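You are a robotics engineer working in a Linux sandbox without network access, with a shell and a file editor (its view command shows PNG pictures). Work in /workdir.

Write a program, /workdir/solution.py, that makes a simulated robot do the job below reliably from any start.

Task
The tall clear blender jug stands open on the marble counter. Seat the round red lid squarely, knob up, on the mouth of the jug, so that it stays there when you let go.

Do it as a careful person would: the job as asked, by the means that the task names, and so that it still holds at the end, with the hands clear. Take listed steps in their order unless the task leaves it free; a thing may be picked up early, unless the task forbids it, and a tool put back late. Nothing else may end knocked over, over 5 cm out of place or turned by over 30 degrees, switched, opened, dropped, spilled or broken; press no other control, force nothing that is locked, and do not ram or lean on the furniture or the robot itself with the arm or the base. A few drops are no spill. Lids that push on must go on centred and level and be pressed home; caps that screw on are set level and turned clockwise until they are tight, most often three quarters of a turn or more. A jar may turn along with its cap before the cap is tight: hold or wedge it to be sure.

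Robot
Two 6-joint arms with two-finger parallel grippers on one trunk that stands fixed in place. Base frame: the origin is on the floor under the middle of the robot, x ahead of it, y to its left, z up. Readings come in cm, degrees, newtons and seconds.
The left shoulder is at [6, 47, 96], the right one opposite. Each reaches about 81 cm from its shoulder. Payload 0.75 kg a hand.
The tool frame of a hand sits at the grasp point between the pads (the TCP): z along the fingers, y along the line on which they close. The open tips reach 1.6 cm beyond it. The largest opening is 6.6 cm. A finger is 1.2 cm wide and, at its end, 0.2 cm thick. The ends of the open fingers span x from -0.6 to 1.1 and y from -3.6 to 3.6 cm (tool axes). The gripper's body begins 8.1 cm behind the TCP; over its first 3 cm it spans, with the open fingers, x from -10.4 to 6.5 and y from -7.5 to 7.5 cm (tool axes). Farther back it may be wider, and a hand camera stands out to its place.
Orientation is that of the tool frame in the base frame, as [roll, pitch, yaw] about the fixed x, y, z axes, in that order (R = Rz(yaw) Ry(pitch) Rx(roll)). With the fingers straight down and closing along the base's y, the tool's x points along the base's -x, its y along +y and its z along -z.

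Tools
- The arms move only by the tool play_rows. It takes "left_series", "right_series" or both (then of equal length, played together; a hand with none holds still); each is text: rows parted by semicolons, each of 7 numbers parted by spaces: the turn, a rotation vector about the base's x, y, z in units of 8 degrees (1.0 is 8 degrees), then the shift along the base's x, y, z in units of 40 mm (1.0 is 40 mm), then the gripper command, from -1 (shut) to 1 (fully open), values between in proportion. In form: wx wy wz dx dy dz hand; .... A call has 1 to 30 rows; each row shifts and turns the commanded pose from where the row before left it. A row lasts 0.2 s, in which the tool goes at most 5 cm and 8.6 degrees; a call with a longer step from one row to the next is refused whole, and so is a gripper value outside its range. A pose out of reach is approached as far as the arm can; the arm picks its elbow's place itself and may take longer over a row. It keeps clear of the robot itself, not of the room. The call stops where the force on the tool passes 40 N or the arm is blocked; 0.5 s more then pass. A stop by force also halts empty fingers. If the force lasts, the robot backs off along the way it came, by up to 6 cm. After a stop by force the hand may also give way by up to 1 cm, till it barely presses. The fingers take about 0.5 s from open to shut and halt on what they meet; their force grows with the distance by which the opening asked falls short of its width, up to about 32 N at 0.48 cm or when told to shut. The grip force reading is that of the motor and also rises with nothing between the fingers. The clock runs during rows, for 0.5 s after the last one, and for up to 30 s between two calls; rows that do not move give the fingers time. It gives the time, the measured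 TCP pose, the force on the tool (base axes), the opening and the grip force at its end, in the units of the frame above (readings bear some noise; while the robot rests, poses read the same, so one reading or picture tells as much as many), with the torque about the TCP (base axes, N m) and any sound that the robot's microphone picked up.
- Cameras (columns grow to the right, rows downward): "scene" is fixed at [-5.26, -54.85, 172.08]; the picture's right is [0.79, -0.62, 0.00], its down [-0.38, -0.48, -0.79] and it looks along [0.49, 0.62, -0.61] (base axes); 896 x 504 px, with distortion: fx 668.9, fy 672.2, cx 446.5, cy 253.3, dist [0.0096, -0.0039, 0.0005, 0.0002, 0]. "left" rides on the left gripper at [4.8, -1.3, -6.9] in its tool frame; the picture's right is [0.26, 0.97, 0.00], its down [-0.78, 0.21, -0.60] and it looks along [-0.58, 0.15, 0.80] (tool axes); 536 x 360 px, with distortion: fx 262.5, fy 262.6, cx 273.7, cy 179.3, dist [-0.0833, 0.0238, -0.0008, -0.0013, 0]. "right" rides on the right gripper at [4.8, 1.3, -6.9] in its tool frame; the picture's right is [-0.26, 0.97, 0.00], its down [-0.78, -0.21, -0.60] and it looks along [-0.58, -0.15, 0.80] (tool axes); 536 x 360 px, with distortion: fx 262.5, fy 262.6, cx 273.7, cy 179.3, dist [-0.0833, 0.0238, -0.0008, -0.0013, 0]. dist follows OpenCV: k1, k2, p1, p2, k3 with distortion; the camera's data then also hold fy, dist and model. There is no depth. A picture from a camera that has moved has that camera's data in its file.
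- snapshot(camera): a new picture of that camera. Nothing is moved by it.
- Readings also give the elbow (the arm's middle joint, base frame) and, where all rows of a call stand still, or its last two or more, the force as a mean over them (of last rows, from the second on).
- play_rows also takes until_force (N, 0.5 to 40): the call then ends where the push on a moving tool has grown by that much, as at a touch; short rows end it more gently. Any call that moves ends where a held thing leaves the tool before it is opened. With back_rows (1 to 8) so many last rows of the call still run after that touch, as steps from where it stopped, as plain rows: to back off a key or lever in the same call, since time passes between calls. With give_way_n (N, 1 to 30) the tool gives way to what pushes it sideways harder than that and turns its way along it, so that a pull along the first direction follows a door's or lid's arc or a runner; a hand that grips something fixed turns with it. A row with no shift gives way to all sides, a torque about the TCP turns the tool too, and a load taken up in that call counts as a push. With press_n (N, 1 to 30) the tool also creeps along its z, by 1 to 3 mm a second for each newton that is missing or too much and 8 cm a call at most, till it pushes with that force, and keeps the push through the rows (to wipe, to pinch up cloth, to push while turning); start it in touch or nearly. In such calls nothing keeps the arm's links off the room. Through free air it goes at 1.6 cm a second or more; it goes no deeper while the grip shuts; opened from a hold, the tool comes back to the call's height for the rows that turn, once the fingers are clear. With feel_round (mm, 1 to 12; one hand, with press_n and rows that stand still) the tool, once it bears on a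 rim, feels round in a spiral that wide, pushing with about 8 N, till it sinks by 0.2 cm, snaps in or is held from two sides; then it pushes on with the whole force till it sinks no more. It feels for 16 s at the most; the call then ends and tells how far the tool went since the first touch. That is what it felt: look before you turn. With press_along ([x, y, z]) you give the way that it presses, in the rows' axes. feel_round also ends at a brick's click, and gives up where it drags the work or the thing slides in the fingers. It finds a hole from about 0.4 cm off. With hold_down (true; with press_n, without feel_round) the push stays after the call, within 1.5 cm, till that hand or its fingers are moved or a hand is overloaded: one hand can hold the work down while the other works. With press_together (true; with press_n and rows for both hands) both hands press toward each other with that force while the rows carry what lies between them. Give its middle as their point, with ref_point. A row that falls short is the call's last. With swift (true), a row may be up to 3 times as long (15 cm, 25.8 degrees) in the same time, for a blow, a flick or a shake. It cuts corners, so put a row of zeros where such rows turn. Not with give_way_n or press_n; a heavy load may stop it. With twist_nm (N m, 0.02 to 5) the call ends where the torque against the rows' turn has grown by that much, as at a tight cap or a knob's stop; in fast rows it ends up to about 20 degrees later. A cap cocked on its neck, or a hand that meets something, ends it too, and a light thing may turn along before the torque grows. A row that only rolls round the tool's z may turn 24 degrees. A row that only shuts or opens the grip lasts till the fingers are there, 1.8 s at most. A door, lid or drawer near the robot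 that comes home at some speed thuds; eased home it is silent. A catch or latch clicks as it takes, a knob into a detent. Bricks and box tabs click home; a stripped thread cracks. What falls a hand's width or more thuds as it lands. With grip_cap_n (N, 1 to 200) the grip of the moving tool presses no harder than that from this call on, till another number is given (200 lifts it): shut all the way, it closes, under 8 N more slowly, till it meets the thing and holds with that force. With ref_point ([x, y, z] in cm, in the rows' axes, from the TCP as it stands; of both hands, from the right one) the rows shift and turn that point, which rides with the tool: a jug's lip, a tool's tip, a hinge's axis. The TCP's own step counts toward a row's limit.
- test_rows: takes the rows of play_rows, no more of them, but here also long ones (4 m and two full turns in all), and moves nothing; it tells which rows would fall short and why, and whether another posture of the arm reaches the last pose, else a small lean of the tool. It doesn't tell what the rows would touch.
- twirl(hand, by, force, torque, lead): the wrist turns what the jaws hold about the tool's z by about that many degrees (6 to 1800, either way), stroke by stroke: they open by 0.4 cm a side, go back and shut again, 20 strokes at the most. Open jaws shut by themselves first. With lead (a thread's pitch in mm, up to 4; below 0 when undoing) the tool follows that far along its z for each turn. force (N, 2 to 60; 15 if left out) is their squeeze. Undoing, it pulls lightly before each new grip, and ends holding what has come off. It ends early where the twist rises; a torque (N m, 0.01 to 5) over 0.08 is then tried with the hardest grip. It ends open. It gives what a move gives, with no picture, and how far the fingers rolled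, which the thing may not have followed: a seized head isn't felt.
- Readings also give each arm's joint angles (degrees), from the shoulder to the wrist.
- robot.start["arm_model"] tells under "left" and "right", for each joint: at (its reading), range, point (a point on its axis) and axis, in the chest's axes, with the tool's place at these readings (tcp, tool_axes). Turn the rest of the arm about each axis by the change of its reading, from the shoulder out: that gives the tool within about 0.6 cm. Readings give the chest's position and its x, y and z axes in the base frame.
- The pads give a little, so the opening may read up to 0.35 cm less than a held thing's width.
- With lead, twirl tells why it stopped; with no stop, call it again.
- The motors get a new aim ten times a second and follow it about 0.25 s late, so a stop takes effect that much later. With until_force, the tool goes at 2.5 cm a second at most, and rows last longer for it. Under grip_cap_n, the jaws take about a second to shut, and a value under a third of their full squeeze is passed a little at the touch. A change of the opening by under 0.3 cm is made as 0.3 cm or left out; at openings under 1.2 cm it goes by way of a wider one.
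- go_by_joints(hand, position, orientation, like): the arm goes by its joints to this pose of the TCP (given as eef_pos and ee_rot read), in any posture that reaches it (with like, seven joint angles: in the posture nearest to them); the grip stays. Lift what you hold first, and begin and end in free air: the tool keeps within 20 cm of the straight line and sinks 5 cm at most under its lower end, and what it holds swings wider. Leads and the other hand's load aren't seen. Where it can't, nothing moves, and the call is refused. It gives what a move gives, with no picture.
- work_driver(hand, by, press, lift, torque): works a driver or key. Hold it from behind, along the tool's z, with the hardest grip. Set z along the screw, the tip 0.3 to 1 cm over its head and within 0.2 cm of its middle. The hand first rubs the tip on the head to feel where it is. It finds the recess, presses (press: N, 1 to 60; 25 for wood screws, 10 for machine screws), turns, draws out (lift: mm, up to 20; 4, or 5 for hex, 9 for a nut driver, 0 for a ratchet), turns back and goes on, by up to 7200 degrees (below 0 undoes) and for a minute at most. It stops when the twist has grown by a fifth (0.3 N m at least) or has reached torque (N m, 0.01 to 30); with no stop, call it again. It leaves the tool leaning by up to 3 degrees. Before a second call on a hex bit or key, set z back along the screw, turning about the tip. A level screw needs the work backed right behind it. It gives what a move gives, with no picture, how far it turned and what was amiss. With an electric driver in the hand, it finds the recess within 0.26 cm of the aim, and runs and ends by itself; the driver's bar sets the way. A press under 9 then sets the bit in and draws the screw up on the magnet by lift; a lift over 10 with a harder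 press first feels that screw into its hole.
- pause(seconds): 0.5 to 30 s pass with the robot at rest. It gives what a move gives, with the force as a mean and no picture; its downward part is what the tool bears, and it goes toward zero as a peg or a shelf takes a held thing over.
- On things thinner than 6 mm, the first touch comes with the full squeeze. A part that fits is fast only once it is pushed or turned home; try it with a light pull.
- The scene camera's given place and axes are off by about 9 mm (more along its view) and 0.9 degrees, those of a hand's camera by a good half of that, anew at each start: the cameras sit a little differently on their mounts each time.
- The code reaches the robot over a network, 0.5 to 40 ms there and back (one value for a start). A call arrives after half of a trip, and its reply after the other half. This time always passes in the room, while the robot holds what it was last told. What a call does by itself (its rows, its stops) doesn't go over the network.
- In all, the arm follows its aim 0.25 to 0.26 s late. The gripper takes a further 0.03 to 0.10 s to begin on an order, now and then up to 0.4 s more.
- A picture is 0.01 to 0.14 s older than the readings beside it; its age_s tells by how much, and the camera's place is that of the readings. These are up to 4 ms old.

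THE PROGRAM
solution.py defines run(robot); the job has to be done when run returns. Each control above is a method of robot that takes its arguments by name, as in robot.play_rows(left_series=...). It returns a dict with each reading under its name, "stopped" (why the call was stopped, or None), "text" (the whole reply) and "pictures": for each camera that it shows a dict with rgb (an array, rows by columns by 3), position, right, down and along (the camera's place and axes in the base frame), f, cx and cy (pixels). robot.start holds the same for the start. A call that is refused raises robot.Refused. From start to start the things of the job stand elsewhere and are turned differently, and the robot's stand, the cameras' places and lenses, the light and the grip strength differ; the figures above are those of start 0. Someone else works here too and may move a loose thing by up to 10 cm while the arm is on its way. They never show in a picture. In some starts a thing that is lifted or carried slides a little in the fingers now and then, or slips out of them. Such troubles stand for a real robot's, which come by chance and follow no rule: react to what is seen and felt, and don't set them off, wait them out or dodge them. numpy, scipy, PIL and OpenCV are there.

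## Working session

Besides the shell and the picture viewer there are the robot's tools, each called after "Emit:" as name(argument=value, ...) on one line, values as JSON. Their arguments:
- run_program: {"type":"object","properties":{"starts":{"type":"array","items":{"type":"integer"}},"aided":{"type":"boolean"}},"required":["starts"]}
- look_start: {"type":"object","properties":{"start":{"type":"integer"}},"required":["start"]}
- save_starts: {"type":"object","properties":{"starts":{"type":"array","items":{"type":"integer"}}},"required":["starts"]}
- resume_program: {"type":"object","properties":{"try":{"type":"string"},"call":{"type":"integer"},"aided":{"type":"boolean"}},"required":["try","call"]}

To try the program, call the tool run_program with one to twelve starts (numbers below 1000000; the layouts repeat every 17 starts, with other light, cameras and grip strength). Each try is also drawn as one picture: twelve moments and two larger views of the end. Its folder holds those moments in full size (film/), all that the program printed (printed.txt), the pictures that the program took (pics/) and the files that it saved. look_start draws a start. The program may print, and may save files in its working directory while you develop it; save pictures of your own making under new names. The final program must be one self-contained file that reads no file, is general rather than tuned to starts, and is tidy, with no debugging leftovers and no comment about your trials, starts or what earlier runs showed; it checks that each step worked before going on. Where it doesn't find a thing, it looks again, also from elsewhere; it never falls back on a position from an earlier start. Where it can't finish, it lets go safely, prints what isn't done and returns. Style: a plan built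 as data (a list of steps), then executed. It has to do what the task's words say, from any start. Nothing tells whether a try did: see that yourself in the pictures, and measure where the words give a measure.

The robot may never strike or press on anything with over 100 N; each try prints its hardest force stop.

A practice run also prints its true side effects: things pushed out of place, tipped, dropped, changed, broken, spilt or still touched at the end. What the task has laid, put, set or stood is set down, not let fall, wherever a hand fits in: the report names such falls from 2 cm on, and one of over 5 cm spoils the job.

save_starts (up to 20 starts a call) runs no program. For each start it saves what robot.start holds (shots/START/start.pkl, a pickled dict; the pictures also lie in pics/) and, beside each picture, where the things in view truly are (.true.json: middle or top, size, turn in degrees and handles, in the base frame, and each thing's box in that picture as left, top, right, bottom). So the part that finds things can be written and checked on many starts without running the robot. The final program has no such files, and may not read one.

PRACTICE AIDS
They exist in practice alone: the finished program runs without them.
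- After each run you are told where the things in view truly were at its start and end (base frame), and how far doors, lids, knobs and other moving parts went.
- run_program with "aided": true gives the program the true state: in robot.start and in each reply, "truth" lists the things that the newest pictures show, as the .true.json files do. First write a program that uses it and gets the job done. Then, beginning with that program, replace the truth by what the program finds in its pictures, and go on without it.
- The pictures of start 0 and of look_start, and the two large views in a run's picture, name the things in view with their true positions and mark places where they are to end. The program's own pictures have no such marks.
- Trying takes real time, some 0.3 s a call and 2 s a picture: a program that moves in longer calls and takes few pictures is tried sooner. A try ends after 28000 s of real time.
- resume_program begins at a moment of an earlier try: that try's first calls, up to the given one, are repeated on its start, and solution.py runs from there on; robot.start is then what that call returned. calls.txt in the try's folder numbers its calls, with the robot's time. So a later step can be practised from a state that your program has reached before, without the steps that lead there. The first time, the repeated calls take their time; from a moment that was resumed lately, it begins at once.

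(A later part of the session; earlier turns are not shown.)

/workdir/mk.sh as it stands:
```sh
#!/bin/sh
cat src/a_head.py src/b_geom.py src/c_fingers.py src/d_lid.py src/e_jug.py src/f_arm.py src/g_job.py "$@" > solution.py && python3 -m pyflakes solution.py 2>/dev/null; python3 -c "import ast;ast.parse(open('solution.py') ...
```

Emit:
run_program(starts=[200,202,204,206,209,28,32,43], aided=true)

```text
start 200: the program ran to its end; ended at 197 s after 184 calls; force stops 0; side effects: none; picture: runs/030_start200/film.png
truly, at the start (base frame, cm): blender lid middle [43.4, -14.6, 92.0], turned 175.0 degrees; blender jug middle [44.0, 5.2, 100.3], turned 166.0 degrees; wine bottle cap middle [45.5, -49.5, 121.1], turned -90.0 degrees; wine bottle middle [45.5, -49.5, 106.3], turned -90.0 degrees; kitchen roll middle [45.0, -37.0, 102.7], turned -90.0 degrees; wine cooler middle [45.5, -49.5, 99.5], turned -90.0 degrees; kitchen roll stand middle [45.0, -37.0, 106.7], turned -90.0 degrees; pale green towel middle [45.3, 41.5, 90.7], its own corners [[36.8, 63.2, 90.7], [36.8, 19.8, 90.7], [53.8, 19.9, 90.7], [53.7, 63.1, 90.7]], 100% lying open; air fryer timer middle [59.7, -49.5, 114.0], turned to 0.0 degrees (shut 0.0, open 240.0); white tray middle [45.3, 42.5, 91.3], turned -90.0 degrees; mini oven door middle [58.3, 41.2, 106.1], turned to 0.0 degrees (shut 0.0, open 80.0); air fryer heat dial middle [59.7, -39.5, 114.0], turned to 0.0 degrees (shut 0.0, open 270.0); sandwich press switch middle [61.0, 30.0, 119.1], turned to -0.0 degrees (shut 0.0, open 20.0); microwave start key middle [57.6, -24.8, 106.5], slid to -0.0 (shut 0.0, open 0.3); microwave stop key middle [57.6, -24.8, 102.5], slid to -0.0 (shut 0.0, open 0.3); mini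 oven heat dial middle [57.2, 20.7, 111.0], turned to 0.0 degrees (shut 0.0, open 250.0)
truly, at the end (base frame, cm): blender lid middle [44.6, 7.0, 112.5], turned -136.0 degrees; blender jug middle [44.1, 5.1, 100.3], turned 165.0 degrees; kitchen roll middle [45.0, -37.0, 102.7], turned -90.0 degrees; kitchen roll stand middle [45.0, -37.0, 106.7], turned -90.0 degrees; wine bottle cap middle [45.5, -49.5, 121.1], turned -90.0 degrees; wine bottle middle [45.5, -49.5, 106.3], turned -90.0 degrees; wine cooler middle [45.5, -49.5, 99.5], turned -90.0 degrees; pale green towel middle [45.3, 41.5, 90.7], its own corners [[36.8, 63.2, 90.7], [36.8, 19.8, 90.7], [53.8, 19.9, 90.7], [53.7, 63.1, 90.7]], 100% lying open; white tray middle [45.3, 42.5, 91.3], turned -90.0 degrees
truly, parts that move: air fryer timer turns from 0 (shut) to 240 (open) degrees: 0 at the start, 0 to 0 on the way, 0 at the end; mini oven door turns from 0 (shut) to 80 (open) degrees: 0 at the start, 0 to 0 on the way, 0 at the end; air fryer heat dial turns from 0 (shut) to 270 (open) degrees: 0 at the start, 0 to 0 on the way, 0 at the end; sandwich press switch turns from 0 (shut) to 20 (open) degrees: -0 at the start, -0 to -0 on the way, -0 at the end; microwave start key slides from 0 (shut) to 3 (open) mm: -0 at the start, -0 to -0 on the way, -0 at the end; microwave stop key slides from 0 (shut) to 3 (open) mm: -0 at the start, -0 to -0 on the way, -0 at the end; mini oven heat dial turns from 0 (shut) to 250 (open) degrees: 0 at the start, 0 to 0 on the way, 0 at the end; mini oven mode dial turns from 0 (shut) to 120 (open) degrees: 0 at the start, 0 to 0 on the way, 0 at the end
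Could not take the lid: the lid has moved.
Could not raise the lid: the right arm stopped in row 4 (right hand): the held thing left the tool; the commanded pose is now the measured one.
The lid is pressed home on the jug.

start 202: the program ran to its end; ended at 169 s after 168 calls; force stops 0; side effects: none; picture: runs/030_start202/film.png
truly, at the start (base frame, cm): blender lid middle [47.7, -9.7, 92.0], turned 80.0 degrees; blender jug middle [45.6, 7.1, 100.3], turned 96.0 degrees; wine bottle cap middle [45.5, -44.5, 121.1], turned -90.0 degrees; wine bottle middle [45.5, -44.5, 106.3], turned -90.0 degrees; wine cooler middle [45.5, -44.5, 99.5], turned -90.0 degrees; kitchen roll middle [45.0, -32.0, 102.7], turned -90.0 degrees; kitchen roll stand middle [45.0, -32.0, 106.7], turned -90.0 degrees; pale green towel middle [45.3, 46.5, 90.7], its own corners [[36.8, 68.2, 90.7], [36.8, 24.8, 90.7], [53.8, 24.9, 90.7], [53.7, 68.1, 90.7]], 100% lying open; white tray middle [45.3, 47.5, 91.3], turned -90.0 degrees; air fryer timer middle [59.7, -44.5, 114.0], turned to 0.0 degrees (shut 0.0, open 240.0); mini oven door middle [58.3, 46.2, 106.1], turned to 0.0 degrees (shut 0.0, open 80.0); air fryer heat dial middle [59.7, -34.5, 114.0], turned to 0.0 degrees (shut 0.0, open 270.0); sandwich press switch middle [61.0, 35.0, 119.1], turned to -0.0 degrees (shut 0.0, open 20.0); mini oven heat dial middle [57.2, 25.7, 111.0], turned to 0.0 degrees (shut 0.0, open 250.0); mini oven mode dial middle [57.2, 25.7, 104.0], turned to 0.0 degrees (shut 0.0, open 120.0); mini oven timer middle [57.2, 25.7, 97.0], turned to 0.0 degrees (shut 0.0, open 240.0)
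truly, at the end (base frame, cm): blender lid middle [47.6, 7.5, 112.5], turned 73.0 degrees; blender jug middle [45.6, 7.3, 100.3], turned 97.0 degrees; kitchen roll middle [45.0, -32.0, 102.7], turned -90.0 degrees; kitchen roll stand middle [45.0, -32.0, 106.7], turned -90.0 degrees; wine bottle cap middle [45.5, -44.5, 121.1], turned -90.0 degrees; wine bottle middle [45.5, -44.5, 106.3], turned -90.0 degrees; wine cooler middle [45.5, -44.5, 99.5], turned -90.0 degrees
truly, parts that move: air fryer timer turns from 0 (shut) to 240 (open) degrees: 0 at the start, 0 to 0 on the way, 0 at the end; mini oven door turns from 0 (shut) to 80 (open) degrees: 0 at the start, 0 to 0 on the way, 0 at the end; air fryer heat dial turns from 0 (shut) to 270 (open) degrees: 0 at the start, 0 to 0 on the way, 0 at the end; sandwich press switch turns from 0 (shut) to 20 (open) degrees: -0 at the start, -0 to -0 on the way, -0 at the end; mini oven heat dial turns from 0 (shut) to 250 (open) degrees: 0 at the start, 0 to 0 on the way, 0 at the end; mini oven mode dial turns from 0 (shut) to 120 (open) degrees: 0 at the start, 0 to 0 on the way, 0 at the end; mini oven timer turns from 0 (shut) to 240 (open) degrees: 0 at the start, 0 to 0 on the way, 0 at the end; sandwich press lid turns from 0 (shut) to 48 (open) degrees: -0 at the start, -0 to -0 on the way, -0 at the end
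The lid is pressed home on the jug.

start 204: the program ran to its end; ended at 195 s after 200 calls; force stops 1, the hardest at 40 N; side effects: none; picture: runs/030_start204/film.png
truly, at the start (base frame, cm): blender lid middle [51.0, -15.4, 92.0], turned 15.0 degrees; blender jug middle [48.8, 10.1, 100.3], turned -175.0 degrees; wine bottle middle [50.5, -44.5, 106.3], turned -90.0 degrees; wine cooler middle [50.5, -44.5, 99.5], turned -90.0 degrees; kitchen roll middle [50.0, -32.0, 102.7], turned -90.0 degrees; kitchen roll stand middle [50.0, -32.0, 106.7], turned -90.0 degrees; pale green towel middle [50.3, 46.5, 90.7], its own corners [[41.8, 68.2, 90.7], [41.8, 24.8, 90.7], [58.8, 24.9, 90.7], [58.7, 68.1, 90.7]], 100% lying open; white tray middle [50.3, 47.5, 91.3], turned -90.0 degrees; mini oven door middle [63.3, 46.2, 106.1], turned to 0.0 degrees (shut 0.0, open 80.0); air fryer heat dial middle [64.7, -34.5, 114.0], turned to 0.0 degrees (shut 0.0, open 270.0); sandwich press switch middle [66.0, 35.0, 119.1], turned to -0.0 degrees (shut 0.0, open 20.0); mini oven heat dial middle [62.2, 25.7, 111.0], turned to 0.0 degrees (shut 0.0, open 250.0); mini oven mode dial middle [62.2, 25.7, 104.0], turned to 0.0 degrees (shut 0.0, open 120.0); mini oven timer middle [62.2, 25.7, 97.0], turned to 0.0 degrees (shut 0.0, open 240.0); microwave start key middle [62.6, -19.8, 106.5], slid to -0.0 (shut 0.0, open 0.3); microwave stop key middle [62.6, -19.8, 102.5], slid to -0.0 (shut 0.0, open 0.3)
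truly, at the end (base frame, cm): blender lid middle [48.5, 12.0, 112.5], turned -13.0 degrees; blender jug middle [48.6, 10.1, 100.3], turned -176.0 degrees; kitchen roll middle [50.0, -32.0, 102.7], turned -90.0 degrees; kitchen roll stand middle [50.0, -32.0, 106.7], turned -90.0 degrees; wine bottle cap middle [50.5, -44.5, 121.1], turned -90.0 degrees; wine bottle middle [50.5, -44.5, 106.3], turned -90.0 degrees
truly, parts that move: mini oven door turns from 0 (shut) to 80 (open) degrees: 0 at the start, 0 to 0 on the way, 0 at the end; air fryer heat dial turns from 0 (shut) to 270 (open) degrees: 0 at the start, 0 to 0 on the way, 0 at the end; sandwich press switch turns from 0 (shut) to 20 (open) degrees: -0 at the start, -0 to -0 on the way, -0 at the end; mini oven heat dial turns from 0 (shut) to 250 (open) degrees: 0 at the start, 0 to 0 on the way, 0 at the end; mini oven mode dial turns from 0 (shut) to 120 (open) degrees: 0 at the start, 0 to 0 on the way, 0 at the end; mini oven timer turns from 0 (shut) to 240 (open) degrees: 0 at the start, 0 to 0 on the way, 0 at the end; microwave start key slides from 0 (shut) to 3 (open) mm: -0 at the start, -0 to -0 on the way, -0 at the end; microwave stop key slides from 0 (shut) to 3 (open) mm: -0 at the start, -0 to -0 on the way, -0 at the end
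The lid is pressed home on the jug.

start 206: the program ran to its end; ended at 161 s after 148 calls; force stops 1, the hardest at 40 N; side effects: none; picture: runs/030_start206/film.png
truly, at the start (base frame, cm): blender lid middle [47.0, -8.0, 92.0], turned -102.0 degrees; blender jug middle [47.4, 11.6, 100.3], turned -180.0 degrees; wine bottle middle [45.5, -44.5, 106.3], turned -90.0 degrees; wine cooler middle [45.5, -44.5, 99.5], turned -90.0 degrees; kitchen roll middle [45.0, -32.0, 102.7], turned -90.0 degrees; kitchen roll stand middle [45.0, -32.0, 106.7], turned -90.0 degrees; pale green towel middle [45.3, 46.5, 90.7], its own corners [[36.8, 68.2, 90.7], [36.8, 24.8, 90.7], [53.8, 24.9, 90.7], [53.7, 68.1, 90.7]], 100% lying open; white tray middle [45.3, 47.5, 91.3], turned -90.0 degrees; air fryer timer middle [59.7, -44.5, 114.0], turned to 0.0 degrees (shut 0.0, open 240.0); mini oven door middle [58.3, 46.2, 106.1], turned to 0.0 degrees (shut 0.0, open 80.0); air fryer heat dial middle [59.7, -34.5, 114.0], turned to 0.0 degrees (shut 0.0, open 270.0); sandwich press switch middle [61.0, 35.0, 119.1], turned to -0.0 degrees (shut 0.0, open 20.0); mini oven heat dial middle [57.2, 25.7, 111.0], turned to 0.0 degrees (shut 0.0, open 250.0); mini oven mode dial middle [57.2, 25.7, 104.0], turned to 0.0 degrees (shut 0.0, open 120.0); mini oven timer middle [57.2, 25.7, 97.0], turned to 0.0 degrees (shut 0.0, open 240.0); microwave start key middle [57.6, -19.8, 106.5], slid to -0.0 (shut 0.0, open 0.3)
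truly, at the end (base frame, cm): blender lid middle [47.3, 13.6, 112.5], turned -118.0 degrees; blender jug middle [47.3, 11.6, 100.3], turned -180.0 degrees; kitchen roll middle [45.0, -32.0, 102.7], turned -90.0 degrees; kitchen roll stand middle [45.0, -32.0, 106.7], turned -90.0 degrees; wine bottle cap middle [45.5, -44.5, 121.1], turned -90.0 degrees; wine bottle middle [45.5, -44.5, 106.3], turned -90.0 degrees; wine cooler middle [45.5, -44.5, 99.5], turned -90.0 degrees
truly, parts that move: air fryer timer turns from 0 (shut) to 240 (open) degrees: 0 at the start, 0 to 0 on the way, 0 at the end; mini oven door turns from 0 (shut) to 80 (open) degrees: 0 at the start, 0 to 0 on the way, 0 at the end; air fryer heat dial turns from 0 (shut) to 270 (open) degrees: 0 at the start, 0 to 0 on the way, 0 at the end; sandwich press switch turns from 0 (shut) to 20 (open) degrees: -0 at the start, -0 to -0 on the way, -0 at the end; mini oven heat dial turns from 0 (shut) to 250 (open) degrees: 0 at the start, 0 to 0 on the way, 0 at the end; mini oven mode dial turns from 0 (shut) to 120 (open) degrees: 0 at the start, 0 to 0 on the way, 0 at the end; mini oven timer turns from 0 (shut) to 240 (open) degrees: 0 at the start, 0 to 0 on the way, 0 at the end; microwave start key slides from 0 (shut) to 3 (open) mm: -0 at the start, -0 to -0 on the way, -0 at the end
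The lid is pressed home on the jug.

start 209: the program ran to its end; ended at 157 s after 137 calls; force stops 0; side effects: none; picture: runs/030_start209/film.png
truly, at the start (base frame, cm): blender lid middle [45.3, -10.9, 92.0], turned -8.0 degrees; blender jug middle [46.3, 8.5, 100.3], turned 108.0 degrees; wine bottle cap middle [45.5, -44.5, 121.1], turned -90.0 degrees; wine bottle middle [45.5, -44.5, 106.3], turned -90.0 degrees; wine cooler middle [45.5, -44.5, 99.5], turned -90.0 degrees; kitchen roll middle [45.0, -32.0, 102.7], turned -90.0 degrees; kitchen roll stand middle [45.0, -32.0, 106.7], turned -90.0 degrees; pale green towel middle [45.3, 46.5, 90.7], its own corners [[36.8, 68.2, 90.7], [36.8, 24.8, 90.7], [53.8, 24.9, 90.7], [53.7, 68.1, 90.7]], 100% lying open; white tray middle [45.3, 47.5, 91.3], turned -90.0 degrees; air fryer timer middle [59.7, -44.5, 114.0], turned to 0.0 degrees (shut 0.0, open 240.0); mini oven door middle [58.3, 46.2, 106.1], turned to 0.0 degrees (shut 0.0, open 80.0); air fryer heat dial middle [59.7, -34.5, 114.0], turned to 0.0 degrees (shut 0.0, open 270.0); sandwich press switch middle [61.0, 35.0, 119.1], turned to -0.0 degrees (shut 0.0, open 20.0); mini oven heat dial middle [57.2, 25.7, 111.0], turned to 0.0 degrees (shut 0.0, open 250.0); mini oven mode dial middle [57.2, 25.7, 104.0], turned to 0.0 degrees (shut 0.0, open 120.0); microwave start key middle [57.6, -19.8, 106.5], slid to -0.0 (shut 0.0, open 0.3)
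truly, at the end (base frame, cm): blender lid middle [48.2, 9.1, 112.5], turned -14.0 degrees; blender jug middle [46.3, 8.5, 100.3], turned 108.0 degrees; kitchen roll middle [45.0, -32.0, 102.7], turned -90.0 degrees; kitchen roll stand middle [45.0, -32.0, 106.7], turned -90.0 degrees; wine bottle cap middle [45.5, -44.5, 121.1], turned -90.0 degrees; wine bottle middle [45.5, -44.5, 106.3], turned -90.0 degrees; wine cooler middle [45.5, -44.5, 99.5], turned -90.0 degrees
truly, parts that move: air fryer timer turns from 0 (shut) to 240 (open) degrees: 0 at the start, 0 to 0 on the way, 0 at the end; mini oven door turns from 0 (shut) to 80 (open) degrees: 0 at the start, 0 to 0 on the way, 0 at the end; air fryer heat dial turns from 0 (shut) to 270 (open) degrees: 0 at the start, 0 to 0 on the way, 0 at the end; sandwich press switch turns from 0 (shut) to 20 (open) degrees: -0 at the start, -0 to -0 on the way, -0 at the end; mini oven heat dial turns from 0 (shut) to 250 (open) degrees: 0 at the start, 0 to 0 on the way, 0 at the end; mini oven mode dial turns from 0 (shut) to 120 (open) degrees: 0 at the start, 0 to 0 on the way, 0 at the end; microwave start key slides from 0 (shut) to 3 (open) mm: -0 at the start, -0 to -0 on the way, -0 at the end; sandwich press lid turns from 0 (shut) to 48 (open) degrees: -0 at the start, -0 to -0 on the way, -0 at the end
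Could not raise the lid: the left arm stopped in row 2 (left hand): the held thing left the tool; the commanded pose is now the measured one.
The lid is pressed home on the jug.

start 28: the program ran to its end; ended at 103 s after 102 calls; force stops 0; side effects: none; picture: runs/030_start28/film.png
truly, at the start (base frame, cm): blender lid middle [48.9, -16.4, 92.0], turned -93.0 degrees; blender jug middle [43.1, 6.4, 100.3], turned 97.0 degrees; wine bottle cap middle [45.5, -44.5, 121.1], turned -90.0 degrees; wine bottle middle [45.5, -44.5, 106.3], turned -90.0 degrees; wine cooler middle [45.5, -44.5, 99.5], turned -90.0 degrees; kitchen roll middle [45.0, -32.0, 102.7], turned -90.0 degrees; kitchen roll stand middle [45.0, -32.0, 106.7], turned -90.0 degrees; pale green towel middle [45.3, 46.5, 90.7], its own corners [[36.8, 68.2, 90.7], [36.8, 24.8, 90.7], [53.8, 24.9, 90.7], [53.7, 68.1, 90.7]], 100% lying open; white tray middle [45.3, 47.5, 91.3], turned -90.0 degrees; air fryer timer middle [59.7, -44.5, 114.0], turned to 0.0 degrees (shut 0.0, open 240.0); mini oven door middle [58.3, 46.2, 106.1], turned to 0.0 degrees (shut 0.0, open 80.0); air fryer heat dial middle [59.7, -34.5, 114.0], turned to 0.0 degrees (shut 0.0, open 270.0); sandwich press switch middle [61.0, 35.0, 119.1], turned to -0.0 degrees (shut 0.0, open 20.0); mini oven heat dial middle [57.2, 25.7, 111.0], turned to 0.0 degrees (shut 0.0, open 250.0); mini oven mode dial middle [57.2, 25.7, 104.0], turned to 0.0 degrees (shut 0.0, open 120.0); mini oven timer middle [57.2, 25.7, 97.0], turned to 0.0 degrees (shut 0.0, open 240.0)
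truly, at the end (base frame, cm): blender lid middle [45.0, 6.6, 112.5], turned -40.0 degrees; blender jug middle [43.0, 6.4, 100.3], turned 96.0 degrees; kitchen roll middle [45.0, -32.0, 102.7], turned -90.0 degrees; kitchen roll stand middle [45.0, -32.0, 106.7], turned -90.0 degrees; wine bottle cap middle [45.5, -44.5, 121.1], turned -90.0 degrees; wine bottle middle [45.5, -44.5, 106.3], turned -90.0 degrees; wine cooler middle [45.5, -44.5, 99.5], turned -90.0 degrees; pale green towel middle [45.3, 46.5, 90.7], its own corners [[36.8, 68.2, 90.7], [36.8, 24.8, 90.7], [53.8, 24.9, 90.7], [53.7, 68.1, 90.7]], 100% lying open; white tray middle [45.3, 47.5, 91.3], turned -90.0 degrees
truly, parts that move: air fryer timer turns from 0 (shut) to 240 (open) degrees: 0 at the start, 0 to 0 on the way, 0 at the end; mini oven door turns from 0 (shut) to 80 (open) degrees: 0 at the start, 0 to 0 on the way, 0 at the end; air fryer heat dial turns from 0 (shut) to 270 (open) degrees: 0 at the start, 0 to 0 on the way, 0 at the end; sandwich press switch turns from 0 (shut) to 20 (open) degrees: -0 at the start, -0 to -0 on the way, -0 at the end; mini oven heat dial turns from 0 (shut) to 250 (open) degrees: 0 at the start, 0 to 0 on the way, 0 at the end; mini oven mode dial turns from 0 (shut) to 120 (open) degrees: 0 at the start, 0 to 0 on the way, 0 at the end; mini oven timer turns from 0 (shut) to 240 (open) degrees: 0 at the start, 0 to 0 on the way, 0 at the end; sandwich press lid turns from 0 (shut) to 48 (open) degrees: -0 at the start, -0 to -0 on the way, -0 at the end
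The lid is pressed home on the jug.

start 32: the program ran to its end; ended at 124 s after 114 calls; force stops 0; side effects: none; picture: runs/030_start32/film.png
truly, at the start (base frame, cm): blender lid middle [47.7, -9.7, 92.0], turned 80.0 degrees; blender jug middle [45.6, 7.1, 100.3], turned 96.0 degrees; wine bottle middle [45.5, -44.5, 106.3], turned -90.0 degrees; wine cooler middle [45.5, -44.5, 99.5], turned -90.0 degrees; kitchen roll middle [45.0, -32.0, 102.7], turned -90.0 degrees; kitchen roll stand middle [45.0, -32.0, 106.7], turned -90.0 degrees; pale green towel middle [45.3, 46.5, 90.7], its own corners [[36.8, 68.2, 90.7], [36.8, 24.8, 90.7], [53.8, 24.9, 90.7], [53.7, 68.1, 90.7]], 100% lying open; white tray middle [45.3, 47.5, 91.3], turned -90.0 degrees; mini oven door middle [58.3, 46.2, 106.1], turned to 0.0 degrees (shut 0.0, open 80.0); air fryer heat dial middle [59.7, -34.5, 114.0], turned to 0.0 degrees (shut 0.0, open 270.0); sandwich press switch middle [61.0, 35.0, 119.1], turned to -0.0 degrees (shut 0.0, open 20.0); mini oven heat dial middle [57.2, 25.7, 111.0], turned to 0.0 degrees (shut 0.0, open 250.0); mini oven mode dial middle [57.2, 25.7, 104.0], turned to 0.0 degrees (shut 0.0, open 120.0); mini oven timer middle [57.2, 25.7, 97.0], turned to 0.0 degrees (shut 0.0, open 240.0); microwave start key middle [57.6, -19.8, 106.5], slid to -0.0 (shut 0.0, open 0.3); sandwich press lid middle [70.0, 42.5, 124.1], turned to -0.0 degrees (shut 0.0, open 48.0)
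truly, at the end (base frame, cm): blender lid middle [47.5, 7.3, 112.5], turned 66.0 degrees; blender jug middle [45.5, 7.1, 100.3], turned 96.0 degrees; kitchen roll middle [45.0, -32.0, 102.7], turned -90.0 degrees; kitchen roll stand middle [45.0, -32.0, 106.7], turned -90.0 degrees; wine bottle middle [45.5, -44.5, 106.3], turned -90.0 degrees; wine cooler middle [45.5, -44.5, 99.5], turned -90.0 degrees
truly, parts that move: mini oven door turns from 0 (shut) to 80 (open) degrees: 0 at the start, 0 to 0 on the way, 0 at the end; air fryer heat dial turns from 0 (shut) to 270 (open) degrees: 0 at the start, 0 to 0 on the way, 0 at the end; sandwich press switch turns from 0 (shut) to 20 (open) degrees: -0 at the start, -0 to -0 on the way, -0 at the end; mini oven heat dial turns from 0 (shut) to 250 (open) degrees: 0 at the start, 0 to 0 on the way, 0 at the end; mini oven mode dial turns from 0 (shut) to 120 (open) degrees: 0 at the start, 0 to 0 on the way, 0 at the end; mini oven timer turns from 0 (shut) to 240 (open) degrees: 0 at the start, 0 to 0 on the way, 0 at the end; microwave start key slides from 0 (shut) to 3 (open) mm: -0 at the start, -0 to -0 on the way, -0 at the end; sandwich press lid turns from 0 (shut) to 48 (open) degrees: -0 at the start, -0 to -0 on the way, -0 at the end
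The lid is pressed home on the jug.

start 43: the program ran to its end; ended at 108 s after 106 calls; force stops 0; side effects: none; picture: runs/030_start43/film.png
truly, at the start (base frame, cm): blender lid middle [45.5, -10.0, 92.0], turned 130.0 degrees; blender jug middle [46.4, 14.9, 100.3], turned 147.0 degrees; wine bottle middle [45.5, -39.5, 106.3], turned -90.0 degrees; wine cooler middle [45.5, -39.5, 99.5], turned -90.0 degrees; kitchen roll middle [45.0, -27.0, 102.7], turned -90.0 degrees; pale green towel middle [45.3, 51.5, 90.7], its own corners [[36.8, 73.2, 90.7], [36.8, 29.8, 90.7], [53.8, 29.9, 90.7], [53.7, 73.1, 90.7]], 100% lying open; white tray middle [45.3, 52.5, 91.3], turned -90.0 degrees; mini oven door middle [58.3, 51.2, 106.1], turned to 0.0 degrees (shut 0.0, open 80.0); air fryer timer middle [59.7, -39.5, 114.0], turned to 0.0 degrees (shut 0.0, open 240.0); sandwich press switch middle [61.0, 40.0, 119.1], turned to -0.0 degrees (shut 0.0, open 20.0); mini oven heat dial middle [57.2, 30.7, 111.0], turned to 0.0 degrees (shut 0.0, open 250.0); kitchen roll stand middle [45.0, -27.0, 106.7], turned -90.0 degrees; mini oven mode dial middle [57.2, 30.7, 104.0], turned to 0.0 degrees (shut 0.0, open 120.0); air fryer heat dial middle [59.7, -29.5, 114.0], turned to 0.0 degrees (shut 0.0, open 270.0); mini oven timer middle [57.2, 30.7, 97.0], turned to 0.0 degrees (shut 0.0, open 240.0); sandwich press lid middle [70.0, 47.5, 124.1], turned to -0.0 degrees (shut 0.0, open 48.0)
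truly, at the end (base frame, cm): blender lid middle [47.5, 16.6, 112.5], turned 116.0 degrees; blender jug middle [46.5, 14.9, 100.3], turned 148.0 degrees; kitchen roll middle [45.0, -27.0, 102.7], turned -90.0 degrees; wine bottle cap middle [45.5, -39.5, 121.1], turned -90.0 degrees; kitchen roll stand middle [45.0, -27.0, 106.7], turned -90.0 degrees; wine bottle middle [45.5, -39.5, 106.3], turned -90.0 degrees; wine cooler middle [45.5, -39.5, 99.5], turned -90.0 degrees
truly, parts that move: mini oven door turns from 0 (shut) to 80 (open) degrees: 0 at the start, 0 to 0 on the way, 0 at the end; air fryer timer turns from 0 (shut) to 240 (open) degrees: 0 at the start, 0 to 0 on the way, 0 at the end; sandwich press switch turns from 0 (shut) to 20 (open) degrees: -0 at the start, -0 to -0 on the way, -0 at the end; mini oven heat dial turns from 0 (shut) to 250 (open) degrees: 0 at the start, 0 to 0 on the way, 0 at the end; mini oven mode dial turns from 0 (shut) to 120 (open) degrees: 0 at the start, 0 to 0 on the way, 0 at the end; air fryer heat dial turns from 0 (shut) to 270 (open) degrees: 0 at the start, 0 to 0 on the way, 0 at the end; mini oven timer turns from 0 (shut) to 240 (open) degrees: 0 at the start, 0 to 0 on the way, 0 at the end; sandwich press lid turns from 0 (shut) to 48 (open) degrees: -0 at the start, -0 to -0 on the way, -0 at the end
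The lid is pressed home on the jug.
```

```bash
cd /workdir && python3 tmp/sum3.py 'runs/030_*'; for s in 200 202 204 206 209 28 32 43; do echo "== $s"; grep -E "WAY|HOLD|STEP (take|grip_anew)" runs/030_start$s/trace.txt | awk '/STEP/{print;n=1;next} /WAY/{print;n=1;next} /HOLD/{if(n)print;n=0}' | uniq | tr -s ' ' | tr '\n' ';' | sed 's/STEP/\nSTEP/g'; echo; done
```

```text
030_start200 | take r 0 62: SB<take the lid has moved> | take r 0 62: 0.1 0.1 0.1 SLIP(z 105.25) SB<lift the right arm stopped in row 4 (right hand): the held thing left > | take r 0 62: 0.1 0.1 0.1 0.0 0.0 0.0 over 0.0 seat o o o o SNAP(true 0.23 -0.09; J4 62; Fz 24.3)
030_start202 | take r 4 40: 0.1 0.1 0.1 | take l -28 62: 0.1 0.0 0.0 0.3 0.4 0.4 over 0.4 seat o o o SB<shifted> 0.7 REGRIP 0.1 0.1 o o o o SNAP(true 0.06 0.10; J4 87; Fz 14.7)
030_start204 | take r 0 40: 0.2 0.2 0.2 | take l -16 62: 0.1 0.1 0.1 0.1 0.1 0.3 over 0.9 REGRIP 0.0 -0.0 seat o o o 40N FAILEDPRESS(true 0.47 0.46; plane yes) -0.0 -0.0 o o o o SNAP(true 0.04 -0.05; J4 91; Fz 26.0)
030_start206 | take l -20 62: 0.1 -0.0 0.1 0.1 0.1 0.1 over 0.1 seat o o o o 40N FAILEDPRESS(true 0.00 0.35; plane yes) 0.1 0.0 o o o SNAP(true -0.20 -0.05; J4 94; Fz 15.6)
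030_start209 | take l -24 62: 0.1 0.0 SLIP(z 98.86) SB<lift the left arm stopped in row 2 (left hand): the held thing left th> | take l -24 62: 0.1 0.0 0.0 0.2 0.2 0.7 over 0.7 REGRIP 0.1 0.1 seat o o o SNAP(true 0.05 -0.00; J4 87; Fz 14.2)
030_start28 | take r 0 62: 0.0 0.0 0.0 0.0 0.0 0.0 over -0.1 seat o o o o o SNAP(true -0.14 -0.04; J4 50; Fz 31.4)
030_start32 | take r 0 40: 0.2 0.2 0.2 | take l -28 62: -0.0 0.0 0.0 0.0 0.0 0.0 over 0.0 seat o o o o SNAP(true -0.14 -0.00; J4 84; Fz 15.1)
030_start43 | take l -28 62: 0.2 0.2 0.1 0.2 0.1 0.2 over 0.5 seat o o o o o SNAP(true 0.04 -0.04; J4 97; Fz 31.3)
== 200

STEP take right 0 62; WAY 1.1 [ 4.61 0.05 -2.25]; WAY 1.1 [-0.26 0.23 -0.04]; WAY 1.1 [-0.05 -0.12 0.2 ]; WAY 0.08 [-0.05 -0.12 -0.82]; WAY 0.08 [ 0.3 -0.1 -0. ];HOLD op 4.62 miss [ 0.25 -0.14 -0.08] axis [-62.9 1.1];
STEP take right 0 62; WAY 1.1 [ 4.95 0.03 -2.21]; WAY 1.1 [-0.57 0.28 0.11]; WAY 1.1 [ 0.72 -0.08 0.25]; WAY 1.1 [-0.87 -0.03 -0.28]; WAY 1.1 [ 0.38 -0.02 0.67]; WAY 1.1 [-0.23 0.15 -0.06]; WAY 0.08 [-0.23 0.15 -1.08]; WAY 0.08 [ 0.47 -0.1 0.02];HOLD op 4.62 miss [ 0.33 -0.08 -0.07] axis [-63. 3.5];
== 202

STEP take right 4 40; WAY 1.1 [ 4.83 -0.04 -1.62]; WAY 1.1 [ 0.01 0.03 -0.11]; WAY 0.08 [ 0.01 0.03 -1.13]; WAY 0.08 [-0.12 -0.1 -0.04];HOLD op 4.6 miss [-0.2 -0.08 -0.13] axis [-43.3 0.2];
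STEP take left -28 62; WAY 1.1 [ 4.89 -0.27 -2.09]; WAY 1.1 [-0.36 -0.09 0.06]; WAY 1.1 [0.17 0.04 0.99]; WAY 1.1 [0.03 0.07 0.18]; WAY 0.08 [ 0.03 0.07 -0.84]; WAY 0.08 [-0.07 0.01 -0.61]; WAY 0.08 [ 0.17 0.01 -0.01];HOLD op 4.65 miss [ 0.37 0.1 -0.05] axis [-60.8 -2.7];
STEP grip_anew left; WAY 0.08 [ 0.83 0.1 -0.7 ]; WAY 0.08 [-0.31 -0.11 0.03];HOLD op 4.6 miss [-0.16 0.05 -0.05] axis [-61.3 -0.7];
== 204

STEP take right 0 40; WAY 1.1 [ 4.57 0.11 -2.14]; WAY 1.1 [0.24 0.02 0.05]; WAY 0.08 [ 0.24 0.02 -0.97]; WAY 0.08 [-0.2 -0. -0.08];HOLD op 4.6 miss [-0.21 -0.12 -0.21] axis [-40.3 -0.1];
STEP take left -16 62; WAY 1.1 [ 5.02 0.37 -1.98]; WAY 1.1 [-0.18 0.12 0.91]; WAY 1.1 [0.04 0.05 0.2 ]; WAY 0.08 [ 0.04 0.05 -0.82]; WAY 0.08 [-0.04 -0.04 -0.57]; WAY 0.08 [ 0.05 0.01 -0.08];HOLD op 4.65 miss [ 0.08 0.03 -0.11] axis [-62.2 -2.9];
STEP grip_anew left; WAY 0.08 [ 0.02 0.04 -0.79]; WAY 0.08 [0.21 0.03 0.07];HOLD op 4.65 miss [ 0.22 0.04 -0.01] axis [-61.5 -2.7];
== 206

STEP take left -20 62; WAY 1.1 [ 4.72 0.07 -2.01]; WAY 1.1 [-0.09 -0.24 0.11]; WAY 0.08 [-0.09 -0.24 -0.91]; WAY 0.08 [0.05 0.07 0.05];HOLD op 4.63 miss [ 0.07 0.2 -0.09] axis [-63.4 0. ];
== 209

STEP take left -24 62; WAY 1.1 [ 4.89 -0.27 -2.03]; WAY 1.1 [-0.51 -0.27 0.74]; WAY 1.1 [ 0.3 0.12 -0.11]; WAY 0.08 [ 0.3 0.12 -1.13]; WAY 0.08 [-0.4 -0.1 -0.33]; WAY 0.08 [-0.09 0.02 0.03];HOLD op 4.65 miss [ 0.16 -0. -0.08] axis [-61.9 -0.6];
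STEP take left -24 62; WAY 1.1 [ 4.97 -0.09 -2.19]; WAY 1.1 [ 0.02 -0.17 -0.01]; WAY 0.08 [ 0.02 -0.17 -1.03]; WAY 0.08 [-0.61 -0.12 -0.01]; WAY 0.08 [-0.07 -0.03 -0. ];HOLD op 4.65 miss [ 0.19 -0.05 -0.09] axis [-61.7 -0.1];
STEP grip_anew left; WAY 0.08 [ 0.9 0.19 -0.05]; WAY 0.08 [-0.04 0. -0.05];HOLD op 4.65 miss [ 0.02 0.1 -0.13] axis [-63. -0.6];
== 28

STEP take right 0 62; WAY 1.1 [ 4.75 0.36 -2.09]; WAY 1.1 [ 0.05 0.13 -0.02]; WAY 0.08 [ 0.05 0.13 -1.04]; WAY 0.08 [-0.24 -0.01 0.06];HOLD op 4.58 miss [-0.29 -0.02 -0.04] axis [-60.3 0.4];
== 32

STEP take right 0 40; WAY 1.1 [ 4.9 0.12 -1.78]; WAY 1.1 [0.04 0.06 0.03]; WAY 0.08 [ 0.04 0.06 -0.99]; WAY 0.08 [-0.13 -0.04 -0.1 ];HOLD op 4.61 miss [-0.12 -0.1 -0.17] axis [-43.2 -0.2];
STEP take left -28 62; WAY 1.1 [ 4.64 -0.15 -2.01]; WAY 1.1 [-0.27 -0.02 0.05]; WAY 0.08 [-0.27 -0.02 -0.97]; WAY 0.08 [-0.01 0.04 0.08];HOLD op 4.64 miss [0.16 0.05 0. ] axis [-61.7 -0.5];
== 43

STEP take left -28 62; WAY 1.1 [ 4.81 0.6 -2.08]; WAY 1.1 [-0.06 0.29 0.19]; WAY 1.1 [-0.1 0.09 0.18]; WAY 0.08 [-0.1 0.09 -0.84]; WAY 0.08 [ 0.03 -0.29 -0.2 ];HOLD op 4.62 miss [ 0.02 0.06 -0.19] axis [-59.5 1. ];
```

```bash
cd /workdir && cp -r src src_v29 && ./mk.sh && cp solution.py tmp/final_v29.py && md5sum solution.py && awk 'length>120' solution.py | wc -l && grep -nE "truth|open\(|pickle|say\(" solution.py; python3 -m pyflakes solution.py 2>&1 | head; wc -l solution.py
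```

```text
c051f40d3f88306f1b43cfa3a5338b72  solution.py
0
python3.13: No module named pyflakes
1053 solution.py
```

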